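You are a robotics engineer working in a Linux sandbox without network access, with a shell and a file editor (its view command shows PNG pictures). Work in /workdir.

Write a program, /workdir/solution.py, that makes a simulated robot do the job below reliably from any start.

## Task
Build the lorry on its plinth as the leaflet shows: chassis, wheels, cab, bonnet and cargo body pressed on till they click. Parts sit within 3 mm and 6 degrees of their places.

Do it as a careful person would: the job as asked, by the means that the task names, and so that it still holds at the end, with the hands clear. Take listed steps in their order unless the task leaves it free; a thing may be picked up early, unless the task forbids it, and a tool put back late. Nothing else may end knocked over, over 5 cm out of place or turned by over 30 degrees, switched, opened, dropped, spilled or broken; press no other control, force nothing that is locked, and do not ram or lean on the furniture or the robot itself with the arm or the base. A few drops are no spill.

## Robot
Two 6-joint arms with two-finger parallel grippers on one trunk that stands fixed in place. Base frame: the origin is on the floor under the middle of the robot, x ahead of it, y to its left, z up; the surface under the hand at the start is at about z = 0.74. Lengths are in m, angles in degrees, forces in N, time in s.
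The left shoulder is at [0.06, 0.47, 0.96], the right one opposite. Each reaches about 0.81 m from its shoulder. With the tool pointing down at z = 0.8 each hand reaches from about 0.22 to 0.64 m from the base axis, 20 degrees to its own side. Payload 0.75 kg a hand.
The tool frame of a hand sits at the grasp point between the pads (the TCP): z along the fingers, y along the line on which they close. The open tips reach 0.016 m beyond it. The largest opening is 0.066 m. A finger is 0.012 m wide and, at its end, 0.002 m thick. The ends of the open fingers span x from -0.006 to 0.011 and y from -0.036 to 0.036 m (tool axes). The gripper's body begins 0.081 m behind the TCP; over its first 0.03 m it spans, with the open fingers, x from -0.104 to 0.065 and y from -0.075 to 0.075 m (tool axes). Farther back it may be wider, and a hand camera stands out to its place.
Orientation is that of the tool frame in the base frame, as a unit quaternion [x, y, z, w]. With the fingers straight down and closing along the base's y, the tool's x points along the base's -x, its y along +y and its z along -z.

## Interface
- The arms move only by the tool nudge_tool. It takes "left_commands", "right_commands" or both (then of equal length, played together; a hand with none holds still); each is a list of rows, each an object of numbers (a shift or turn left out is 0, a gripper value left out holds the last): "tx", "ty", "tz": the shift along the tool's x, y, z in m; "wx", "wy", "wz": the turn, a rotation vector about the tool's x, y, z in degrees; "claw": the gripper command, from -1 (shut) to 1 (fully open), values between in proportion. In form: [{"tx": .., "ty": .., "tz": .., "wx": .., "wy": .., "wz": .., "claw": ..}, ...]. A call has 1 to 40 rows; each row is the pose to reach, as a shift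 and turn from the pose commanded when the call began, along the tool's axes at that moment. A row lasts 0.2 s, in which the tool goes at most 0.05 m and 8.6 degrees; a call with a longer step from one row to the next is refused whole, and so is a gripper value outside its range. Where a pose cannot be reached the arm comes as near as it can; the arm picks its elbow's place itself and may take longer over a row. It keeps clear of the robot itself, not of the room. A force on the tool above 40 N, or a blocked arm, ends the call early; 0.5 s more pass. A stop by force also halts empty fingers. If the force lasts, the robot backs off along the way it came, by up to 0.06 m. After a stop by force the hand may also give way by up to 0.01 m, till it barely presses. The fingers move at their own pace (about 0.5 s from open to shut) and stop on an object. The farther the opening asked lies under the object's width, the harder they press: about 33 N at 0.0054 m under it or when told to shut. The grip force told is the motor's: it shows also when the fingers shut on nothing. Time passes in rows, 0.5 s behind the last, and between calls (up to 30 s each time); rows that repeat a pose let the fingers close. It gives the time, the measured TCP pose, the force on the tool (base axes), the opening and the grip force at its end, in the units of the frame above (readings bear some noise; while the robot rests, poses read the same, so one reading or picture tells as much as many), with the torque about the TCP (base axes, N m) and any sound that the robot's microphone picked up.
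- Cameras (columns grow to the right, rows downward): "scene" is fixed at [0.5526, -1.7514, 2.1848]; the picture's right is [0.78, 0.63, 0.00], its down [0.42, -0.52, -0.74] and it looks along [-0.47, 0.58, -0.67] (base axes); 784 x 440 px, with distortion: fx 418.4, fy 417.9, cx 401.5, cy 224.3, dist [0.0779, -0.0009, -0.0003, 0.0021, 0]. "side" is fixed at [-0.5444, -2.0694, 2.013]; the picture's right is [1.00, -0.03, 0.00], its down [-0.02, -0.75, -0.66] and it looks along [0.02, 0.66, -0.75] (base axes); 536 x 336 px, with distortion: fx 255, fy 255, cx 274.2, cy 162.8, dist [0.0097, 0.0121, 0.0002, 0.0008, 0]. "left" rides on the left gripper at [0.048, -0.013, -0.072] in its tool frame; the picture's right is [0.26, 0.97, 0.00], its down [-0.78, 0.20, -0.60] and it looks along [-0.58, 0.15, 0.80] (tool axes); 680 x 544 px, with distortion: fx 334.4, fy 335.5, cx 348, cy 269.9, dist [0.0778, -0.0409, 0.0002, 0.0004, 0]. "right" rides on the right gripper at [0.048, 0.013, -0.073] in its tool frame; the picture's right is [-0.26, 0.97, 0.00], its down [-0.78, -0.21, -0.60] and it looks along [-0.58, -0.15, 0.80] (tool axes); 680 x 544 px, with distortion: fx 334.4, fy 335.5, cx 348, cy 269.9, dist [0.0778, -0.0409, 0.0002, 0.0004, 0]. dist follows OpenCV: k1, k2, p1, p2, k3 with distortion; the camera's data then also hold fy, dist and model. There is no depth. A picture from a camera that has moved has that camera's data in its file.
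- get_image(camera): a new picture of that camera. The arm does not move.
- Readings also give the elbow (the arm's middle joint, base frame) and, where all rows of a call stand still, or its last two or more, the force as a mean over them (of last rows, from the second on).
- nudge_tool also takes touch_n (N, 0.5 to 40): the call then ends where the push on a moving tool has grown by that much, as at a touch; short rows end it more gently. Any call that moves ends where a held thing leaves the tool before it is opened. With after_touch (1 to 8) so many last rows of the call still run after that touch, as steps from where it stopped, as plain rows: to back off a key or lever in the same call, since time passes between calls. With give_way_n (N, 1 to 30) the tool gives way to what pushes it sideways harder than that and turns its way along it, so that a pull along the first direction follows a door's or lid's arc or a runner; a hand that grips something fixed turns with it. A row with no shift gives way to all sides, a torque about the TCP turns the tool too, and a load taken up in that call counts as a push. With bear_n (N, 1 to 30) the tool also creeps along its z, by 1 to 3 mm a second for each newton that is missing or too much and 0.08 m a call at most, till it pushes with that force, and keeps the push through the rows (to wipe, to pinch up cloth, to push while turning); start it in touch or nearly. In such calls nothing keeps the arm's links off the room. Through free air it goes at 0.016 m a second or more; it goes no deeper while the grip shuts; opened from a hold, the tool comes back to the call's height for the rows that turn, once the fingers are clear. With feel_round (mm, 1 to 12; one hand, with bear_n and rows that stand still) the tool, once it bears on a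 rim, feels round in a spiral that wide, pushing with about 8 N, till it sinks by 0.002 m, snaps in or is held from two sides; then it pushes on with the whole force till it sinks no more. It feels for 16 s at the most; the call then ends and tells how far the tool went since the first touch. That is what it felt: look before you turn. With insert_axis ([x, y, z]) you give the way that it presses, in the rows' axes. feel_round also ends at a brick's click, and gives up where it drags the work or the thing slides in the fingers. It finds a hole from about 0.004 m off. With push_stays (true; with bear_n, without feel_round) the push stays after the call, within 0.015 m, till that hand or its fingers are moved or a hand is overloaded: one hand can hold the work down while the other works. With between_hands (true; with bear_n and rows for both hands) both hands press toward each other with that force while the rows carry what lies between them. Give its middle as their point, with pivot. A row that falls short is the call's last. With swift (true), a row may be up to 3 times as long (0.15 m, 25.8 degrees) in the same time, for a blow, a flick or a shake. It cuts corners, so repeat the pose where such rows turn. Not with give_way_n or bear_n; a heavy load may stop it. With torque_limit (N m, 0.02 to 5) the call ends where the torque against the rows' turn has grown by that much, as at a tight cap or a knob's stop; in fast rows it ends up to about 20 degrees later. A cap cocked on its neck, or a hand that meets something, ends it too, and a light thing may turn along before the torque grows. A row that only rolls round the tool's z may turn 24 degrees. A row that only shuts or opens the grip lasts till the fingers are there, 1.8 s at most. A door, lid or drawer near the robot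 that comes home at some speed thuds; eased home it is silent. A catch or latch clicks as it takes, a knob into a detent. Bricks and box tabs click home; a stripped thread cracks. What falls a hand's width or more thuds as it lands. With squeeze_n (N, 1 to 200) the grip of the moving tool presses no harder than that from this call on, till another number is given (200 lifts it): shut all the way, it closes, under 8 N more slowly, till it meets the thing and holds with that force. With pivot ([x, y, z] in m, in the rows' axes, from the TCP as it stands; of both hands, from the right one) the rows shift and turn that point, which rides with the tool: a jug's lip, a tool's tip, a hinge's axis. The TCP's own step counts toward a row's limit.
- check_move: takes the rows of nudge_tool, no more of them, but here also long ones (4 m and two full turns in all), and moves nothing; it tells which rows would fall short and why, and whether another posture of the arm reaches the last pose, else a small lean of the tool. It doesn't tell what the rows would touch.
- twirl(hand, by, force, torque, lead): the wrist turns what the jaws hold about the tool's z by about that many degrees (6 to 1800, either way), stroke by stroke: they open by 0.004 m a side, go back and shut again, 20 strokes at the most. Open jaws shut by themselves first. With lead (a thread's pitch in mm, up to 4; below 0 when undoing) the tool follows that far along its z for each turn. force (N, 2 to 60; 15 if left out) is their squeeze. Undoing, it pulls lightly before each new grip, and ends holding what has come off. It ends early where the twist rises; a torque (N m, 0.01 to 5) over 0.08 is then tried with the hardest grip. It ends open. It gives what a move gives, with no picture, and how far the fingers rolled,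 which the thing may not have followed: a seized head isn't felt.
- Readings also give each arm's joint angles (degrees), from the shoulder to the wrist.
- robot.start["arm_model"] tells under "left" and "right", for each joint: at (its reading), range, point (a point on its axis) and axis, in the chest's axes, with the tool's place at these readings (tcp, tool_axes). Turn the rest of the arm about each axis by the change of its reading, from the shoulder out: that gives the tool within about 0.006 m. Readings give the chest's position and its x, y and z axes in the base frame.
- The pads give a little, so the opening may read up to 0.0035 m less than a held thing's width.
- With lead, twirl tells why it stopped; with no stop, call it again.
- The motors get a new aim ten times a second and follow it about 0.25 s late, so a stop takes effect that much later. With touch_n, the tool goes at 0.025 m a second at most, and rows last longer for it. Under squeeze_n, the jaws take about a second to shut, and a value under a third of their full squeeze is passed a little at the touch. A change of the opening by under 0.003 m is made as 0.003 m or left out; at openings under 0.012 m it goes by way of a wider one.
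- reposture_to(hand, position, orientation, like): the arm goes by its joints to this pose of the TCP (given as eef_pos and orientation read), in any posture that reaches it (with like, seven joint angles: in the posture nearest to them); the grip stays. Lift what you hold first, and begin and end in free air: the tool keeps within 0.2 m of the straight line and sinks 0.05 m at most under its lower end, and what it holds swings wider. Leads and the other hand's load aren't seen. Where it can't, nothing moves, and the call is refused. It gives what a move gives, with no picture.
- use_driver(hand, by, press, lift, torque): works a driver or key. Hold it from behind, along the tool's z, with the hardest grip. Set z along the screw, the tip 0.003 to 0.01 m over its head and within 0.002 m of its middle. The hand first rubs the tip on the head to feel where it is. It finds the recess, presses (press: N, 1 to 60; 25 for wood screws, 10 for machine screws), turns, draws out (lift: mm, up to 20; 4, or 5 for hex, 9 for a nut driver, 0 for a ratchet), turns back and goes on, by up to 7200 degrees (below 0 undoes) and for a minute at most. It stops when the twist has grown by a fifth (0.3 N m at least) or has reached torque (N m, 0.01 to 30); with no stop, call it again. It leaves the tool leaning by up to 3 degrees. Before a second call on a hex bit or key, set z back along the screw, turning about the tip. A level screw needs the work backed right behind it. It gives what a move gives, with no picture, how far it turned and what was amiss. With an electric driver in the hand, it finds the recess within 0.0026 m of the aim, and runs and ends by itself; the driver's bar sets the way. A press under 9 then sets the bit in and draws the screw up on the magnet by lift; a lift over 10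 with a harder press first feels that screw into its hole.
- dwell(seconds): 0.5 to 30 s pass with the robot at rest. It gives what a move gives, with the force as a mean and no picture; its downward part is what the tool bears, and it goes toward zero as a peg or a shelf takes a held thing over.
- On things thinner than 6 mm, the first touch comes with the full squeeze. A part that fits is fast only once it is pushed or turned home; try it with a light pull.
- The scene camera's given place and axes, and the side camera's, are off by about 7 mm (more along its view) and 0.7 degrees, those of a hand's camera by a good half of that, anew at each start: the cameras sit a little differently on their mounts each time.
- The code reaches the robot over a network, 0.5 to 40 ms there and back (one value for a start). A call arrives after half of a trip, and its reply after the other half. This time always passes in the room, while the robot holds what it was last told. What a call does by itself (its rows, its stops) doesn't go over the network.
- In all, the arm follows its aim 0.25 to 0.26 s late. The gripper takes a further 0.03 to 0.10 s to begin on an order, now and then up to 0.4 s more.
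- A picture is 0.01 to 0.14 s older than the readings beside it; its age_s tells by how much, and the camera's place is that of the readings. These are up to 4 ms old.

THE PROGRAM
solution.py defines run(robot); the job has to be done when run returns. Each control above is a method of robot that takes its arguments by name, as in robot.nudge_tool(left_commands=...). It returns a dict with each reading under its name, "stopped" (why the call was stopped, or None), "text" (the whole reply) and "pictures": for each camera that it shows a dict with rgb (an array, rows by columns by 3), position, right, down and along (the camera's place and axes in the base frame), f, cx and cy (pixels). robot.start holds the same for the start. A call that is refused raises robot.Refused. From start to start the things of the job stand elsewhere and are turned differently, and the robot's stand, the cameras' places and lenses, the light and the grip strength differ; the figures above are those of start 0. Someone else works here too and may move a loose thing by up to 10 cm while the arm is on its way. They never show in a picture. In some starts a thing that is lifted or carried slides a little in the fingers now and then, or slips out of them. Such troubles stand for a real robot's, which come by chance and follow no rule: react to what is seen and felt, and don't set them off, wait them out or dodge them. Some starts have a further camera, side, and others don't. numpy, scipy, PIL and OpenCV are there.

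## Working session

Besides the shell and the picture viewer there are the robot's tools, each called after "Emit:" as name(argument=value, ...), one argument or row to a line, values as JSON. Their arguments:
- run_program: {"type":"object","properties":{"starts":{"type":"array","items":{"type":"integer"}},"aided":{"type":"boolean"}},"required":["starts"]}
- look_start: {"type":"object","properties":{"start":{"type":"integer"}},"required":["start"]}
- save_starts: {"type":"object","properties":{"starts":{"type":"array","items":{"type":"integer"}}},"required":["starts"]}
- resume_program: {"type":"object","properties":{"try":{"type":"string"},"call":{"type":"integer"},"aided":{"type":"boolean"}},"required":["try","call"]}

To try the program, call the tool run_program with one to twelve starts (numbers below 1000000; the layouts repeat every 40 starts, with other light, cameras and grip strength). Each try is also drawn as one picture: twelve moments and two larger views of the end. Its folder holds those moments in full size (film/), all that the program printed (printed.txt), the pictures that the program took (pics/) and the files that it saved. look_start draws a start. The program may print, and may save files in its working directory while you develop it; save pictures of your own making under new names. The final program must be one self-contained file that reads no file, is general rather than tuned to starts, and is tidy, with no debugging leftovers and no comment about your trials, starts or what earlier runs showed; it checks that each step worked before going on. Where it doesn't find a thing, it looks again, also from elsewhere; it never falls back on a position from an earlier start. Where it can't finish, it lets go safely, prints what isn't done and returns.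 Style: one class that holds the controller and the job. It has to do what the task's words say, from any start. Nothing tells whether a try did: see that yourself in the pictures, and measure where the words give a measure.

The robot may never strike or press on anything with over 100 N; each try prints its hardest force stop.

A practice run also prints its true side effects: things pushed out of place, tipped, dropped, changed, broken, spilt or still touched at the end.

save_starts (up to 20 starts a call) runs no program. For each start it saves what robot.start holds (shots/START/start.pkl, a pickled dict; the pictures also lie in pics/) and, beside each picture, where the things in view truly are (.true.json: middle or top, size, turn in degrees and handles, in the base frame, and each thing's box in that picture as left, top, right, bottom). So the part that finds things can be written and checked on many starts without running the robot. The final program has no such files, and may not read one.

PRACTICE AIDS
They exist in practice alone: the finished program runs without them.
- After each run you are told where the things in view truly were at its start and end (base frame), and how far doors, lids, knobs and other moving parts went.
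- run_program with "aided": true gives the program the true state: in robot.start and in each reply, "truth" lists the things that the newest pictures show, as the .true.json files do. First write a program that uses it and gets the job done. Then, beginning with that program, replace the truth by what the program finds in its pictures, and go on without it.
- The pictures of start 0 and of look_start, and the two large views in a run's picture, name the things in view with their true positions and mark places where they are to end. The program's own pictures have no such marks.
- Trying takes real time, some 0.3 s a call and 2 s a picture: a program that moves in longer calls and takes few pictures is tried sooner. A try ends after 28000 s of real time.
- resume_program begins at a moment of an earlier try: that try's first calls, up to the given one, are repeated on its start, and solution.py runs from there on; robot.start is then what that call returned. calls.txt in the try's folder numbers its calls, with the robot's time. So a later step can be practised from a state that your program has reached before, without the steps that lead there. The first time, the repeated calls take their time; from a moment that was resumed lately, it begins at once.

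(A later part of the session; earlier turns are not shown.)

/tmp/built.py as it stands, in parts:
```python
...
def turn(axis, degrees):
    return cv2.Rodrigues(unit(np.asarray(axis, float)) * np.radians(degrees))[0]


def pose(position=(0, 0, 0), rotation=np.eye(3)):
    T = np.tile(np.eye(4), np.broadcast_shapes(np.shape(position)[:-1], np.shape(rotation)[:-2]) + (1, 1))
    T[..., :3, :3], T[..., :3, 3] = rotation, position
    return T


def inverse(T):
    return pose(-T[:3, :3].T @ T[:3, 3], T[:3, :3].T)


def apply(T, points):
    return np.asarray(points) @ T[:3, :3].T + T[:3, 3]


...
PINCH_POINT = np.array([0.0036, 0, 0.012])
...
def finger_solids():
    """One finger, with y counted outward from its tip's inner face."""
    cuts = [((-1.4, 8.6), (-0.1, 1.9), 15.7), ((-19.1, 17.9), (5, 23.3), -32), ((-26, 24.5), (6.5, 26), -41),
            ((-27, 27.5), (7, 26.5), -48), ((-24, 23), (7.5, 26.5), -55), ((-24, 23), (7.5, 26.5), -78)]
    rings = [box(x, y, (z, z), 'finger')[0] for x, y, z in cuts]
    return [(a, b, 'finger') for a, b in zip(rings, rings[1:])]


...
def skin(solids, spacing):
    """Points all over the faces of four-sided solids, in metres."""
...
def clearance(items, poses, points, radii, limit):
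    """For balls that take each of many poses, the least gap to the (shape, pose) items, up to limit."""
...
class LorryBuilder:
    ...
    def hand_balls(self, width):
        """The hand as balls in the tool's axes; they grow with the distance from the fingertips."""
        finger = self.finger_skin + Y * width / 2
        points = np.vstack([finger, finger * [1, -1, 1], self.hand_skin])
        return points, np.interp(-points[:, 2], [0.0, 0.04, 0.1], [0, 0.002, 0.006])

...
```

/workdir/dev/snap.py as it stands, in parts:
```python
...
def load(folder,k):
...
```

```bash
cd /workdir; cat > /tmp/g1.py <<'EOF'
from snap import *
np.set_printoptions(precision=1, suppress=True, linewidth=220)
b,arm,view,tag=load('030_start41',184)
seat=b.parts[10]; seat.parent=None; arm.held=None; seat.found=False
place=b.place(10)
items=b.items()
fing=skin(finger_solids()[:2],0.6)+Y*(0.0248)/2
fine=np.vstack([fing,fing*[1,-1,1]])
for px,pz in ((4.5,39),(4.5,35),(3.5,35),(3.5,33),(2.5,35),(2.5,33),(2.5,30)):
  for spin in (0,180):
    out=[]
    for lean in (30,37.5,45,52.5,60):
        R=turn(Y,180-lean)@turn(Z,spin)
        T=pose(np.array([px,0,pz])/1e3-R@PINCH_POINT,R)
        pts,rad=b.hand_balls(0.0244)
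        way=np.array([place@pose((0,0,z))@T for z in (0,0.006,0.013)])
        g=clearance(items,way,pts,rad,0.01).min()
        P=apply(way[0],fine); gf=clearance(items,pose(P),np.zeros((1,3)),0.0,0.004); 
        # how far outward it can go
        out_=next((d for d in np.arange(-3,6,0.25) if clearance(items,way[:1]@inverse(T)@pose((0,-d/1e3,0))@T,fine,0.0,0.004).min()<0),6)
        u,v=np.meshgrid(np.linspace(-8,14,89),np.linspace(0,15.7,63)); ok=(u>-1.4-(15.7-v)*0.371)&(u<8.6+(15.7-v)*0.195)
        P=apply(T,np.c_[u[ok],0*u[ok],v[ok]]/1e3)*1e3; area=((P[:,0]>5.1)&(P[:,0]<12)&(P[:,2]<42.1)).sum()/16
        out.append('%4.1f(%4.1f) y%4.1f A%3.0f'%(gf.min()*1e3,g*1e3,out_,area))
    print(px,pz,'%3d'%spin,' | '.join(out))
EOF
dev/py /tmp/g1.py; grep -h "seat: plan" runs/02[78]_*/log.txt runs/030_*/log.txt | grep "regrasp False" | sed 's/.*seat: plan \(.*\) [0-9.]* regrasp False/\1/' | sort | uniq -c
```

```text
4.5 39   0 -2.1(-1.9) y-3.0 A 29 | -1.2(-1.1) y-2.8 A 28 | -0.5( 0.1) y-0.8 A 27 |  0.0(-5.5) y 0.2 A 26 |  0.4(-8.6) y 1.0 A 26
4.5 39 180 -1.1(-1.0) y-2.2 A 28 | -0.5( 0.1) y-0.8 A 27 | -0.0( 0.3) y 0.0 A 26 |  0.3( 0.3) y 0.8 A 26 |  0.6(-2.6) y 1.2 A 26
4.5 35   0 -2.1(-1.9) y-3.0 A 48 | -1.2(-1.1) y-2.8 A 44 | -0.5( 0.1) y-0.8 A 41 |  0.0(-5.4) y 0.2 A 39 |  0.4(-10.0) y 1.0 A 38
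4.5 35 180 -1.1(-1.0) y-2.2 A 42 | -0.5( 0.1) y-0.8 A 40 | -0.0( 0.3) y 0.0 A 37 |  0.3( 0.3) y 0.8 A 36 |  0.3(-3.3) y 1.2 A 35
3.5 35   0 -1.4(-1.1) y-3.0 A 37 | -0.6(-0.2) y-1.2 A 33 |  0.0( 0.3) y 0.2 A 30 |  0.5(-5.4) y 1.0 A 28 |  0.8(-11.0) y 1.5 A 25
3.5 35 180 -0.5(-0.0) y-1.0 A 32 |  0.0( 0.3) y 0.2 A 29 |  0.3( 0.5) y 1.0 A 26 |  0.8( 1.3) y 1.5 A 24 |  0.2(-3.3) y 1.8 A 23
3.5 33   0 -1.4(-1.1) y-3.0 A 43 | -0.6(-0.2) y-1.2 A 38 |  0.0( 0.3) y 0.2 A 32 |  0.5(-6.9) y 1.0 A 28 |  0.8(-11.0) y 1.5 A 25
3.5 33 180 -0.5(-0.0) y-1.0 A 35 |  0.0( 0.3) y 0.2 A 30 |  0.3( 0.5) y 1.0 A 27 |  0.8( 1.3) y 1.5 A 24 | -1.6(-3.9) y-3.0 A 23
2.5 35   0 -0.7(-0.5) y-2.2 A 26 |  0.0( 0.3) y 0.2 A 23 |  0.5( 0.7) y 1.2 A 20 |  0.9(-5.4) y 1.8 A 17 |  1.3(-10.2) y 2.2 A 15
2.5 35 180  0.0( 0.3) y 0.5 A 21 |  0.5( 0.7) y 1.2 A 18 |  0.8( 1.5) y 1.8 A 16 |  1.0( 1.8) y 2.0 A 14 | -0.0(-3.0) y-3.0 A 13
2.5 33   0 -0.7(-0.5) y-2.2 A 31 |  0.0( 0.3) y 0.2 A 25 |  0.5( 0.7) y 1.2 A 21 |  0.9(-6.9) y 1.8 A 17 |  1.3(-10.2) y 2.2 A 15
2.5 33 180  0.0( 0.3) y 0.5 A 22 |  0.5( 0.7) y 1.2 A 18 |  0.8( 1.5) y 1.8 A 16 |  1.0( 1.8) y 2.0 A 14 | -1.7(-3.3) y-3.0 A 13
2.5 30   0 -0.7(-0.5) y-2.2 A 36 |  0.0( 0.3) y 0.2 A 26 |  0.5(-1.6) y 1.2 A 21 |  0.9(-5.9) y 1.8 A 17 |  0.9(-10.2) y 2.2 A 15
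2.5 30 180  0.0( 0.3) y 0.5 A 22 |  0.5( 0.7) y 1.2 A 18 |  0.8( 1.5) y 1.8 A 16 | -0.2(-1.2) y-3.0 A 14 | -4.3(-5.7) y-3.0 A 13
     10 left hands 0 [-1.4  0.  50. ] [  0. 135.   0.]
      7 left hands 0 [-5.5 -0.  44.9] [166.3   0.   68.9]
     24 left hands 0 [-5.7 -0.  46.3] [170.4   0.   57.9]
      1 left hands 1 [  0.  -12.4   5. ] [-74.8 -74.8 -65.6]
      1 left hands 1 [ 0.  12.  10.6] [ 69.3  69.3 -69.3]
      1 left hands 1 [ 8.6  0.  -0.1] [  0. -60.   0.]
      1 left hands 1 [-7.3 -0.  -1.2] [ 79.6   0.  161.4]
      1 left hands 2 [ 8.5 12.4 31. ] [ 74.8 -74.8  65.6]
      1 right hands 0 [-5.7 -0.  46.3] [170.4   0.   57.9]
```

```bash
cd /workdir; sed -n 100,203p src/h_plan.py; grep -nE "SETBACK|: plan|heard: (pop|thud)|stopped" runs/030_start52/log.txt | head -12 | cut -c1-200
```

```text
        items, gaps = self.fingers(first, width + 0.003) + [(self.forms['hand'], first)], np.zeros(len(seconds))
        for other in set(widths):
            k = np.flatnonzero((widths == other) & (seconds[:, :3, 2] @ first[:3, 2] < 0.4))
            gaps[k] = clearance(items, seconds[k], *self.hand_balls(other + 0.003), 0.008)
        return np.where(gaps > 0.002, 4 * (1 - gaps / 0.008) ** 2, np.inf)

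    def meeting(self, body, giver, first, second):
        """The cost and the giver's pose of the best place in the air where a part passes from one grasp to another."""
        taker, across, items = self.other(giver), inverse(first) @ second, self.obstacles([body])
        tools, costs = giver.offers
        costs = costs + self.awkwardness(taker, tools @ across, 0 * Z)
        costs += 1.5 * (np.abs(tools[:, 1, 3] - self.plinth.T[1, 3]) < 0.1)
        order = np.argsort(costs)[:min(np.isfinite(costs).sum(), 200)]
        if not len(order):
            return np.inf, None
        tools, load = tools[order], Record(T=inverse(first), form=body.form)
        gaps = [self.room(arm, self.joints(arm, T @ pose(-Z * back)), 0.04, items, 0.025, held)
                for arm, T, held in ((giver, tools, load), (taker, tools @ across, None)) for back in (0, HOVER)]
        costs = np.where(np.min(gaps, 0) > 0.02, costs[order], np.inf)
        return costs.min(), tools[costs.argmin()]

    def relay(self, body, starts, ends):
        """The cheapest way to a part's goal on which it passes from hand to hand, once or twice."""
        grasps = body.form.grasps
        own, twins = grasps.costs + body.shunned, grasps.twins[::1 + 2 * (body.kind in ROUND)]
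        firsts, lasts = (np.array([rating.costs + own for rating in both]) for both in (starts, ends))
        ks = np.unique(np.concatenate([shortlist(grasps.tools, costs, 22) for costs in [*firsts, *lasts]]
                                      + [shortlist(grasps.tools, own + 3 * self.random.random(len(own)), 30)]))
        seconds, widths = (twins @ grasps.tools[ks, None]).reshape(-1, 4, 4), np.repeat(grasps.widths[ks], len(twins))
        links = np.array([self.crowding(grasps.tools[k], grasps.widths[k], seconds, widths) for k in ks])
        links = np.array([links.reshape(len(ks), len(ks), -1) + HANDOVER_COST] * 2)
        firsts, lasts, checked, best = firsts[:, ks], lasts[:, ks], set(), Record(cost=np.inf)
        for _ in range(24):
            passes, chains = links.min(3), []
            for a in (0, 1):
                once = firsts[a, :, None] + passes[a]
                for totals in (once + lasts[1 - a], (once + own[ks])[..., None] + passes[1 - a] + lasts[a]):
                    chains.append((totals.min(), a, np.unravel_index(totals.argmin(), totals.shape)))
            cost, a, chain = min(chains)
            if cost >= best.cost:
                break
            hops = [((a + n) % 2, i, j, links[(a + n) % 2, i, j].argmin())
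                    for n, (i, j) in enumerate(zip(chain, chain[1:]))]
            for b, i, j, t in set(hops) - checked:
                extra = self.meeting(body, self.arms[b], grasps.tools[ks[i]], twins[t] @ grasps.tools[ks[j]])[0]
                extra = max(extra - EASY_MEETING, 0)
                links[b, i, j, t] += extra
                cost += extra
                checked.add((b, i, j, t))
            if cost < best.cost:
                best = last = self.grasp(body, self.arms[a], ks[chain[0]], starts[a].twins[ks[chain[0]]], None, cost)
                for b, _, j, t in hops:
                    last.onward = self.grasp(body, self.arms[1 - b], ks[j], twins[t], ends[1 - b].twins[ks[j]], 0)
                    last = last.onward
        return best

    def plan(self, body, starts, ends):
        """The grasp that takes a part to its goal: directly, by way of the other hand, or by way of the table."""
        grasps, best = body.form.grasps, self.best_grasp(body, starts, ends)
        if best.cost > REGRASP_COST:
            best = min(best, self.relay(body, starts, ends), key=lambda grasp: grasp.cost)
        if best.cost < REGRASP_COST or not self.free_spots(body):
            return best
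        stops, tools = self.stops(body), grasps.twins[::1 + 2 * (body.kind in ROUND)] @ grasps.tools[:, None]
        at = [np.array([self.awkwardness(arm, stop @ tools, Z * LIFT).min(1) for stop in stops]) + grasps.costs
              for arm in self.arms]

        def onward(picks, up):
            """The cost from a stop to the goal; one more stop is dear, less so upright and for an arm in reach."""
            return np.min([(costs + np.minimum(end.costs, 40 - 10 * up + 5 * np.isinf(end.costs).all())).min(-1)
                           for costs, end in zip(picks, ends)], 0)

        totals = np.min([(costs + start.costs).min(1) for costs, start in zip(at, starts)], 0)
        totals += onward(at, stops[:, 2, 2:3])
        for k in np.argsort(totals)[:10]:
            if totals[k] + REGRASP_COST / 2 >= best.cost:
                break
            drops, picks = (self.both_ratings(body, stops[k], Z * LIFT, play) for play in (DROP_PLAY, PICK_PLAY))
            option = self.best_grasp(body, starts, drops)
            option.cost += onward([pick.costs + grasps.costs for pick in picks], stops[k, 2, 2]) + REGRASP_COST / 2
            if option.cost < best.cost:
                best, best.stop = option, stops[k]
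        return best

    def fingertip_pose(self, arm, point, normal, carried=(), shift=np.eye(4)):
        """The cost and the pose of the best way to put the shut fingertips to a surface that then moves by a shift."""
        corners = TIP_CORNERS @ np.swapaxes(self.pokes, 1, 2)
        weights = np.exp(((corners @ normal).min(1, keepdims=True) - corners @ normal) / 0.0005)
        tools = pose(point - np.einsum('nk,nki->ni', weights, corners) / weights.sum(1)[:, None], self.pokes)
        costs = np.maximum(*[self.awkwardness(arm, T @ tools, Z * LIFT) for T in (np.eye(4), shift)])
        costs += 1.5 * (1 + tools[:, :3, 2] @ normal)
        order = np.argsort(costs)[:min(np.isfinite(costs).sum(), 300)]
        if not len(order):
            return np.inf, None
        tools, costs = tools[order], costs[order]
        checks = [(pose(normal * 0.004), self.obstacles(), 0.004), (np.eye(4), self.limbs(self.other(arm)), 0.04),
                  (pose(normal * 0.006 + Z * 0.015), self.obstacles(), 0.006),
                  (pose(normal * 0.006 + Z * LIFT), self.obstacles(), 0.006)]
        if carried:
            checks += [(step(gap(np.eye(4), shift) * share), self.obstacles(carried), 0.003) for share in (0.3, 0.6, 1)]
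        for T, items, limit in checks:
            gaps = self.room(arm, self.joints(arm, T @ tools), 0.0, items, limit)
            costs += np.where(gaps > 0.3 * limit, 3 * (1 - gaps / limit) ** 2, np.inf)
        return costs.min(), tools[costs.argmin()]
39:   96 0 chassis: plan left 0.3 regrasp False hands 0 [-0.4  0.  30. ] [  0. 180.   0.]
75:  184 1 wheel: plan left 0.9 regrasp False hands 0 [-12.4  -0.   -2. ] [135.3   0.  118.7]
104:  269 1 wheel: SETBACK RuntimeError('no clear way') 
185:  570 1 wheel: SETBACK RuntimeError('the wheel is nowhere to be seen') 
274:  899 1 wheel: SETBACK RuntimeError('the wheel is nowhere to be seen') 
352: 1198 1 wheel: SETBACK RuntimeError('the wheel is nowhere to be seen') 
430: 1500 1 wheel: SETBACK RuntimeError('the wheel is nowhere to be seen') 
500: 1770 1 wheel: SETBACK RuntimeError('the wheel is nowhere to be seen') 
570: 2039 1 wheel: SETBACK RuntimeError('the wheel is nowhere to be seen') 
639: 2305 1 wheel: SETBACK RuntimeError('the wheel is nowhere to be seen') 
```

```bash
cd /workdir && wc -l src/*.py && sed -n 1,340p src/i_job.py
```

```text
   183 src/a_geo.py
   177 src/b_parts.py
   164 src/c_see.py
   181 src/d_arm.py
   326 src/e_state.py
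   256 src/f_find.py
   305 src/g_move.py
   203 src/h_plan.py
   665 src/i_job.py
  2460 total

    # ------------------------------------------------------------ pressing and sliding

    def touch(self, arm, T, normal, opening=0.0):
        """Brings the fingertips to just before a surface, where T would touch it."""
        self.open_freely(arm, opening)
        self.travel(arm, self.joints(arm, pose(normal * 0.006 + Z * LIFT) @ T))
        before = self.where(self.plinth)
        self.observe([arm], WIDE_FIT)
        T = self.where(self.plinth) @ inverse(before) @ T
        self.settle(arm, pose(normal * 0.005) @ T, 0.001)
        self.observe([arm])
        self.settle(arm, pose(normal * 0.001) @ T, 0.001)

    def withdraw(self, arm, normal):
        self.relax(arm)
        self.follow(arm, self.line(arm, pose(normal * 0.005) @ self.tool(arm)), 0.3, learn=False)
        self.back_off(arm)

    def best_poke(self, arms, points, normal):
        """The handiest arm and pose to press on one of some (point, cost) pairs; None if there is none."""
        options = [(cost + extra, arm, T) for arm in arms for point, extra in points
                   for cost, T in [self.fingertip_pose(arm, point, normal)] if np.isfinite(cost)]
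        return min(options, key=lambda option: option[0])[1:] if options else None

    def poke(self, arms, points, normal, forces):
        """Presses with the fingertips on one of some (point, cost) pairs; returns the arm, still pressing."""
        for arm in arms:
            if len(arms) > 1 or arm.adrift:
                self.park(arm)
        arm, T = self.best_poke(arms, points, normal) or self.fail('no way to press')
        self.touch(arm, T, normal)
        self.push(arm, -normal, TIP_CORNERS.mean(0), forces)
        return arm

    def bracing(self, index):
        """Where the chassis, or else the plinth, can be held down so that a wheel's push shifts neither."""
        wheel = np.array(STEPS[index][1]) / 1000
        spots = [(apply(self.where(self.parts[0]), (x, 0, 0.024)), x, 0) for x in (-0.118, -0.065, 0.028, 0.08, 0.104)]
        spots += [(apply(self.plinth.T, (x, -0.058 * np.sign(wheel[1]), 0.0117)), x, 2.5)
                  for x in (-0.14, -0.055, -0.025, 0.005, 0.04, 0.135)]
        return [(point, cost + 12 * abs(x - wheel[0])) for point, x, cost in spots]

    def loose(self):
        return [part for part in self.parts if part.found and part.parent is None]

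    def riders(self, slab):
        """A slab with all that stands on it."""
        return [slab] + [part for part in self.parts if self.rides(part, slab)] + [
            part for part in self.loose()
            if (np.abs(apply(inverse(slab.T), self.middle(part))[:2]) < slab.form.high[:2]).all()]

    def blockers(self, slab, goal):
        """The loose parts that a slab would run into on its way to a pose; None if anything else is in that way."""
        form, riders = slab.form, self.riders(slab)
        rim = form.points[(form.solid == 0) & (form.points[:, 2] < 0.001) & (form.lottery < 0.2)] + Z * 0.005
        way = np.array([slab.T @ step(gap(slab.T, goal) * share) for share in np.linspace(0, 1, 6)])

        def blocks(items):
            gaps = clearance(items, way, rim, 0.0, 0.013)
            return gaps.min() < gaps[0] - 0.003

        if blocks([self.platform] + self.items(riders + self.loose())):
            return None
        return [part for part in self.loose() if part not in riders and blocks([(part.form, part.T)])]

    def clear_way(self, slab, goal):
        """Sets aside the loose parts that lie in a slab's way."""
        for body in self.blockers(slab, goal) or ():
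            if not body.sure:
                self.locate(body)
            starts = self.both_ratings(body, body.T, Z * LIFT, PICK_PLAY)
            grasp = self.best_grasp(body, starts, starts)
            if np.isfinite(grasp.cost):
                self.take(body, grasp, Z * LIFT)
                self.set_aside(grasp.arm)
            else:
                self.dislodge(body)
                self.locate(body)

    def slide(self, slab, goal, hands, onset=((0.5, 0), (1, 0.5))):
        """Slides a slab to a pose with hands that hold or touch it: (arm, tool pose in its axes, steady force) each.

        The onset gives the shares of that force and of the drag with which the hands begin."""
        start, motion, riders = slab.T, gap(slab.T, goal), self.riders(slab)
        shares = np.linspace(0, 1, int(np.linalg.norm(motion[:3]) / 0.005) + 4)
        way = start @ np.array([step(motion * share) for share in shares])
        drag = unit(goal[:3, 3] - start[:3, 3]) * DRAGS[slab is self.plinth] / len(hands)
        slab.sure, slab.slid = False, True
        try:
            for poses, (press, pull) in zip((way[:1], way[:1], way[1:], way[-1:]), (*onset, (1, 1), (0.5, 0.3))):
                self.drive([(arm, self.track(arm, self.joints(arm, poses @ hold), 9, force * press + drag * pull)[0])
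                            for arm, hold, force in hands])
        finally:
            moved = np.mean([gap(start, self.tool(arm) @ inverse(hold)) for arm, hold, _ in hands], 0)
            for body in riders:
                if body.parent is None:
                    body.T = start @ step(moved * [1, 1, 0, 0, 0, 1]) @ inverse(start) @ body.T
            self.note('slid', gap(goal, slab.T))  # dev

    def shove(self, mat, goal):
        """Slides a mat to a pose, held by its edges between the fingertips of both hands."""
        self.clear_way(mat, goal)
        self.make_way(None)
        riders, half, best = self.riders(mat), mat.form.highs[0], (np.inf, None)
        normals = [mat.T[:3, 1] * arm.side for arm in self.arms]
        for x in (0, 0.03, -0.03, -0.06, 0.06, -0.1, -0.14):
            if x * x / half[1] < best[0] - 2.5:
                costs, tools = zip(*[self.fingertip_pose(
                    arm, apply(mat.T, (x, half[1] * arm.side, half[2] * 0.58)), normal, riders, goal @ inverse(mat.T))
                    for arm, normal in zip(self.arms, normals)])
                best = min(best, (sum(costs) + x * x / half[1], tools), key=lambda option: option[0])
        holds = [inverse(mat.T) @ T for T in best[1] or self.fail('no way to take hold of the ' + mat.kind)]
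        for arm, hold, normal in zip(self.arms, holds, normals):
            self.touch(arm, mat.T @ hold, normal)
        self.slide(mat, goal, [(arm, hold, -normal * SQUEEZE) for arm, hold, normal in zip(self.arms, holds, normals)])
        for arm, normal in zip(self.arms, normals):
            self.withdraw(arm, normal)
        self.make_way(None)
        self.find_slab(mat, riders)

    def tow(self, goal):
        """Drags the plinth to a pose by the middle of its chassis, bearing down a little lest that spring off."""
        plinth, chassis, ends = self.plinth, self.parts[0], []
        self.clear_way(plinth, goal)
        for plinth.T in (goal, plinth.T):
            ends.append(self.both_ratings(chassis, self.where(chassis), Z * LIFT, PICK_PLAY))
        grasp = self.best_grasp(chassis, *ends)
        arm = grasp.arm if np.isfinite(grasp.cost) else self.fail('no way to tow the plinth')
        self.note(f'tow {arm.name} {grasp.cost:.1f}', gap(plinth.T, goal))  # dev
        self.make_way(arm)
        self.shake(plinth, *SLIDE / 5)
        self.clasp(chassis, grasp)
        try:
            self.slide(plinth, goal, [(arm, inverse(plinth.T) @ self.tool(arm), -Z * BEARING)])
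            self.relax(arm, -Z * BEARING / 2)
        finally:
            self.release(arm, chassis)
        self.find_slab(plinth)
        self.note('found', gap(goal, plinth.T))  # dev
        self.press_again()

    def push_back(self):
        """Pushes the plinth toward where it came from, with the open fingertips against the lorry's bumper."""
        plinth, motion = self.plinth, gap(self.plinth.T, self.plinth.home)
        veer = np.clip(motion[5], -motion[0], motion[0])
        aside = np.clip(motion[1], *motion[0] * (veer / 2 + np.array([-SIDEWAYS, SIDEWAYS])))
        goal, normal = plinth.T @ step(np.array([motion[0], aside, 0, 0, 0, veer])), -plinth.T[:3, 0]
        self.clear_way(plinth, goal)
        tools = np.array([self.where(self.parts[0]) @ pose(BUMPER, turn(Y, -lean) @ turn(X, 180)) @ pose(-FINGER_EDGE)
                          for lean in (4, 9, 14)])
        ends, before = (tools, goal @ inverse(plinth.T) @ tools), pose(normal * 0.006) @ tools
        costs = np.array([np.maximum(*[self.awkwardness(arm, end, Z * LIFT) for end in ends])
                          - 300 * self.room(arm, self.joints(arm, before), PUSHING_WIDTH, self.obstacles())
                          for arm in self.arms])
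        if np.isinf(costs).all():
            self.fail('no way to push the plinth')
        a, k = np.unravel_index(costs.argmin(), costs.shape)
        arm, hold = self.arms[a], inverse(plinth.T) @ tools[k]
        self.note(f'push back {arm.name} {np.round(costs, 1).tolist()}', gap(plinth.T, goal))  # dev
        self.make_way(arm)
        self.touch(arm, plinth.T @ hold, normal, PUSHING_WIDTH)
        self.slide(plinth, goal, [(arm, hold, -Z * BEARING)], ((0, 0.6), (0.4, 0.9)))
        self.withdraw(arm, normal)
        self.find_slab(plinth)
        self.note('found', gap(goal, plinth.T))  # dev

    def find_slab(self, slab, riders=()):
        """Finds the plinth or a mat again after it has moved, and takes the loose things on it along."""
        arm, start, loose = self.free_arm(slab.T[:3, 3]), slab.T, [body for body in riders[1:] if body.parent is None]
        for body in loose:
            body.hidden = True
        slab.sure = False
        for along, turned in SPOT_VIEWS:
            if not self.face(arm, slab.T[:3, 3], sights_along(np.array(along) * [1, arm.side, 1], 0.36), turned):
                continue
            if slab.sure:
                self.observe([arm], WIDE_FIT)
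                break
            self.doubt(slab, (15, 15, 0.1), (0.02, 0.02, 5))
            views = self.observe([arm], WIDEST_FIT)
            if slab.score < GOOD_FIT:
                slab.T = self.match_slab(views[0], slab, PAINTS[slab.form.paints[0]], start[:3, 3], 0.12)
                self.doubt(slab, (15, 15, 0.1), (0.02, 0.02, 5))
                self.observe([arm], WIDEST_FIT, [slab])
            slab.sure = slab.score > GOOD_FIT - 0.05
        for body in loose:
            body.T, body.hidden = slab.T @ inverse(start) @ body.T, False
            self.doubt(body, (2, 2, 1), (1, 1, 3))
        self.park(arm)

    # ------------------------------------------------------------ handling parts

    def carrier(self, index):
        return self.parts[CARRIERS[index]] if index else self.plinth

    def place(self, index):
        """Where a part belongs, reckoned from the body that carries it."""
        nominal = [pose(np.array(place) / 1000, turn(X, angle)) for _, place, angle, _ in STEPS] + [np.eye(4)]
        return self.where(self.carrier(index)) @ inverse(nominal[CARRIERS[index]]) @ nominal[index]

    def misfit(self, index):
        """How far a part is from its place: sideways, in height and in degrees."""
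        body = self.parts[index]
        place, middle = self.place(index), pose(centre(body.form))
        errors = np.array([gap(place @ twin @ middle, self.where(body) @ middle) for twin in body.form.grasps.twins])
        errors[:, 5] *= body.kind not in ROUND
        error = errors[np.linalg.norm(errors[:, 3:], axis=1).argmin()]
        return np.linalg.norm(error[:2]), error[2], np.degrees(np.linalg.norm(error[3:]))

    def widest(self, arm, body, T, width, play):
        """The widest opening, up to some play, with which the fingers clear all but a part on their way to T."""
        q, others = self.joints(arm, T @ pose(np.outer([0, 0.012, 0.025, HOVER], -Z))), self.limbs(self.other(arm))
        shares = np.array([1, 0.7, 0.5, 0.35, 0.2])
        openings = [opening_for(width, play * share) for share in shares]
        gaps = np.array([self.room(arm, q, opening, self.obstacles([body] if share < 0.6 else []) + others).min()
                         for share, opening in zip(shares, openings)])
        return openings[np.argmax(gaps > np.minimum(0.001 + 0.001 * shares, gaps.max() - 0.0002))]

    def make_way(self, worker):
        """Parks the arms, but for the one that is about to work."""
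        for arm in self.arms:
            if arm is not worker or arm.adrift:
                self.park(arm)

    def clasp(self, body, grasp):
        """Closes a hand on a part that lies somewhere, is fitted or is held out by the other hand."""
        arm, body.T, giver = grasp.arm, body.T @ grasp.start, self.other(grasp.arm)
        sink = Z * 0.001 * (np.ptp(np.vstack(body.form.corners) @ body.T[2, :3]) < 0.008 and not giver.held)

        def target(back):
            return pose(-sink) @ self.where(body) @ grasp.tool @ pose(-Z * back)

        self.open_freely(arm, self.widest(arm, body, pose(sink) @ target(0), grasp.width, 0.012))
        self.travel(arm, self.joints(arm, target(HOVER)))
        if giver.held:
            self.fade(arm, 60)
            self.observe([giver, arm], WIDEST_FIT)
        elif not body.fitted:
            self.doubt(body, (3, 3, 1), (2, 2, 4))
        for back, schedule, least in ((0.02, WIDE_FIT, 0.27), (0, FINE_FIT, 0.24), (0, FINE_FIT, 0.12)):
            expected, body.score = self.middle(body), 0.35
            self.observe([arm] + [giver] * bool(giver.held), schedule)
            if body.score < least or np.linalg.norm(self.middle(body) - expected) > 0.012:
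                body.found = body.sure = bool(giver.held) or body.fitted
                self.plinth.sure &= not body.fitted
                self.fail('the ' + body.kind + ' is not where it was')
            if not self.settle(arm, target(back), 0.0015):
                body.sure = False
                self.fail('the fingers cannot get at the ' + body.kind)
        self.open_to(arm, 0)
        if abs(arm.width - grasp.width + 0.0012) > min(0.004, 0.55 * grasp.width):
            body.sure = False
            self.open_to(arm, opening_for(grasp.width, 0.004))
            self.fail('the fingers missed the ' + body.kind)
        arm.grip = grasp.width

    def seize(self, body, grasp):
        self.clasp(body, grasp)
        self.attach(body, grasp.arm)
        body.T = inverse(grasp.tool @ inverse(step(gap(inverse(body.T), grasp.tool) * [1, 0, 1, 0, 1, 0])))

    def take(self, body, grasp, lift):
        """Picks a part up, and makes grasps like this one dearer in case it has to be picked up again."""
        self.make_way(grasp.arm)
        alike = np.linalg.norm(body.form.grasps.tools - grasp.tool, axis=(1, 2)) < 0.45
        body.shunned, body.clicked, body.refused = body.shunned + 0.7 * alike, False, False
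        lay = body.parent is None
        self.seize(body, grasp)
        body.home = self.where(body) if lay else body.home
        self.follow(grasp.arm, self.line(grasp.arm, pose(lift) @ self.tool(grasp.arm)), 0.4)

    def release(self, arm, body):
        self.open_to(arm, self.widest(arm, body, self.tool(arm), arm.grip, 0.006))
        self.follow(arm, self.line(arm, self.tool(arm) @ pose(-Z * HOVER)), 0.4)

    def hand_over(self, body, grasp):
        """Passes a part to the other hand, which takes it by the given grasp."""
        giver = self.other(grasp.arm)
        cost, T = self.meeting(body, giver, inverse(body.T), grasp.start @ grasp.tool)
        self.travel(giver, self.joints(giver, T) if np.isfinite(cost) else self.fail('the hands cannot meet'))
        self.inspect([giver])
        second = (grasp.start @ grasp.tool)[None]
        if np.isinf(self.crowding(inverse(body.T), giver.grip - 0.002, second, np.array([grasp.width - 0.002]))):
            self.fail('the ' + body.kind + ' sits badly in the fingers')
        self.seize(body, grasp)
        self.doubt(body, (1, 0.2, 1), 2)
        self.release(giver, body)
        self.inspect([grasp.arm, giver])
        self.park(giver)

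    def holding(self, arm):
        return arm.width > max(arm.grip - 0.006, 0.3 * arm.grip)

    def inspect(self, eyes, share=1.0):
        """Looks how the part sits in the first of some hands after it may have slipped, and where the plinth is."""
        arm, body = eyes[0], eyes[0].held
        if not self.holding(arm):
            raise RuntimeError('the ' + body.kind + ' has slipped out')
        self.shake(body, *SLIP * share / 4)
        self.shake(self.plinth, *SLIDE * share / 10)
        self.fade(arm, 10 * share)
        self.observe(eyes, WIDE_FIT, [body, self.plinth])

    def check_grip(self, arm, poses):
        """Makes sure that the hand can take these poses."""
        q = self.joints(arm, np.array(poses))
        if joint_room(q).min() < -3 or self.room(arm, q, arm.width, self.obstacles([arm.held])).min() < -0.0025:
            raise RuntimeError('the ' + arm.held.kind + ' sits badly in the fingers')

    def let_go(self, eyes, parent):
        body = eyes[0].held
        self.attach(body, parent)
        self.release(eyes[0], body)
        self.doubt(body, 1.5, 2)
        self.observe(eyes, FINE_FIT, [body])

    def set_down(self, arm, stop):
        body = arm.held

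        def target(level):
            return pose(Z * level) @ stop @ inverse(body.T)

        self.travel(arm, self.joints(arm, target(0.015)))
        self.inspect([arm])
        self.check_grip(arm, [target(0)])
        self.settle(arm, target(0.004), 0.0015)
        self.creep(arm, target(0), apply(body.T, centre(body.form)), -Z, 0)
        self.let_go([arm], None)
        body.sure = body.score > 0.4

    def set_aside(self, arm):
        """Puts the held part on the table, as nearly on one of its sides as the present grasp allows."""
        body, form = arm.held, arm.held.form
        turns = self.pokes @ body.T[:3, :3]
        ups = np.array([R[2] @ twin[:3, :3] for R, _ in form.rests for twin in form.grasps.twins])
        heights = -(turns[:, 2] @ (np.vstack(form.corners) - centre(form)).T).min(1)
        stops = [pose(spot + np.outer(heights, Z), turns) @ pose(-centre(form)) for spot in self.free_spots(body)]
        stops = np.concatenate([body.home[None]] + stops)
        costs = self.awkwardness(arm, stops @ inverse(body.T), Z * LIFT) + 30 * (np.arange(len(stops)) == 0)
```

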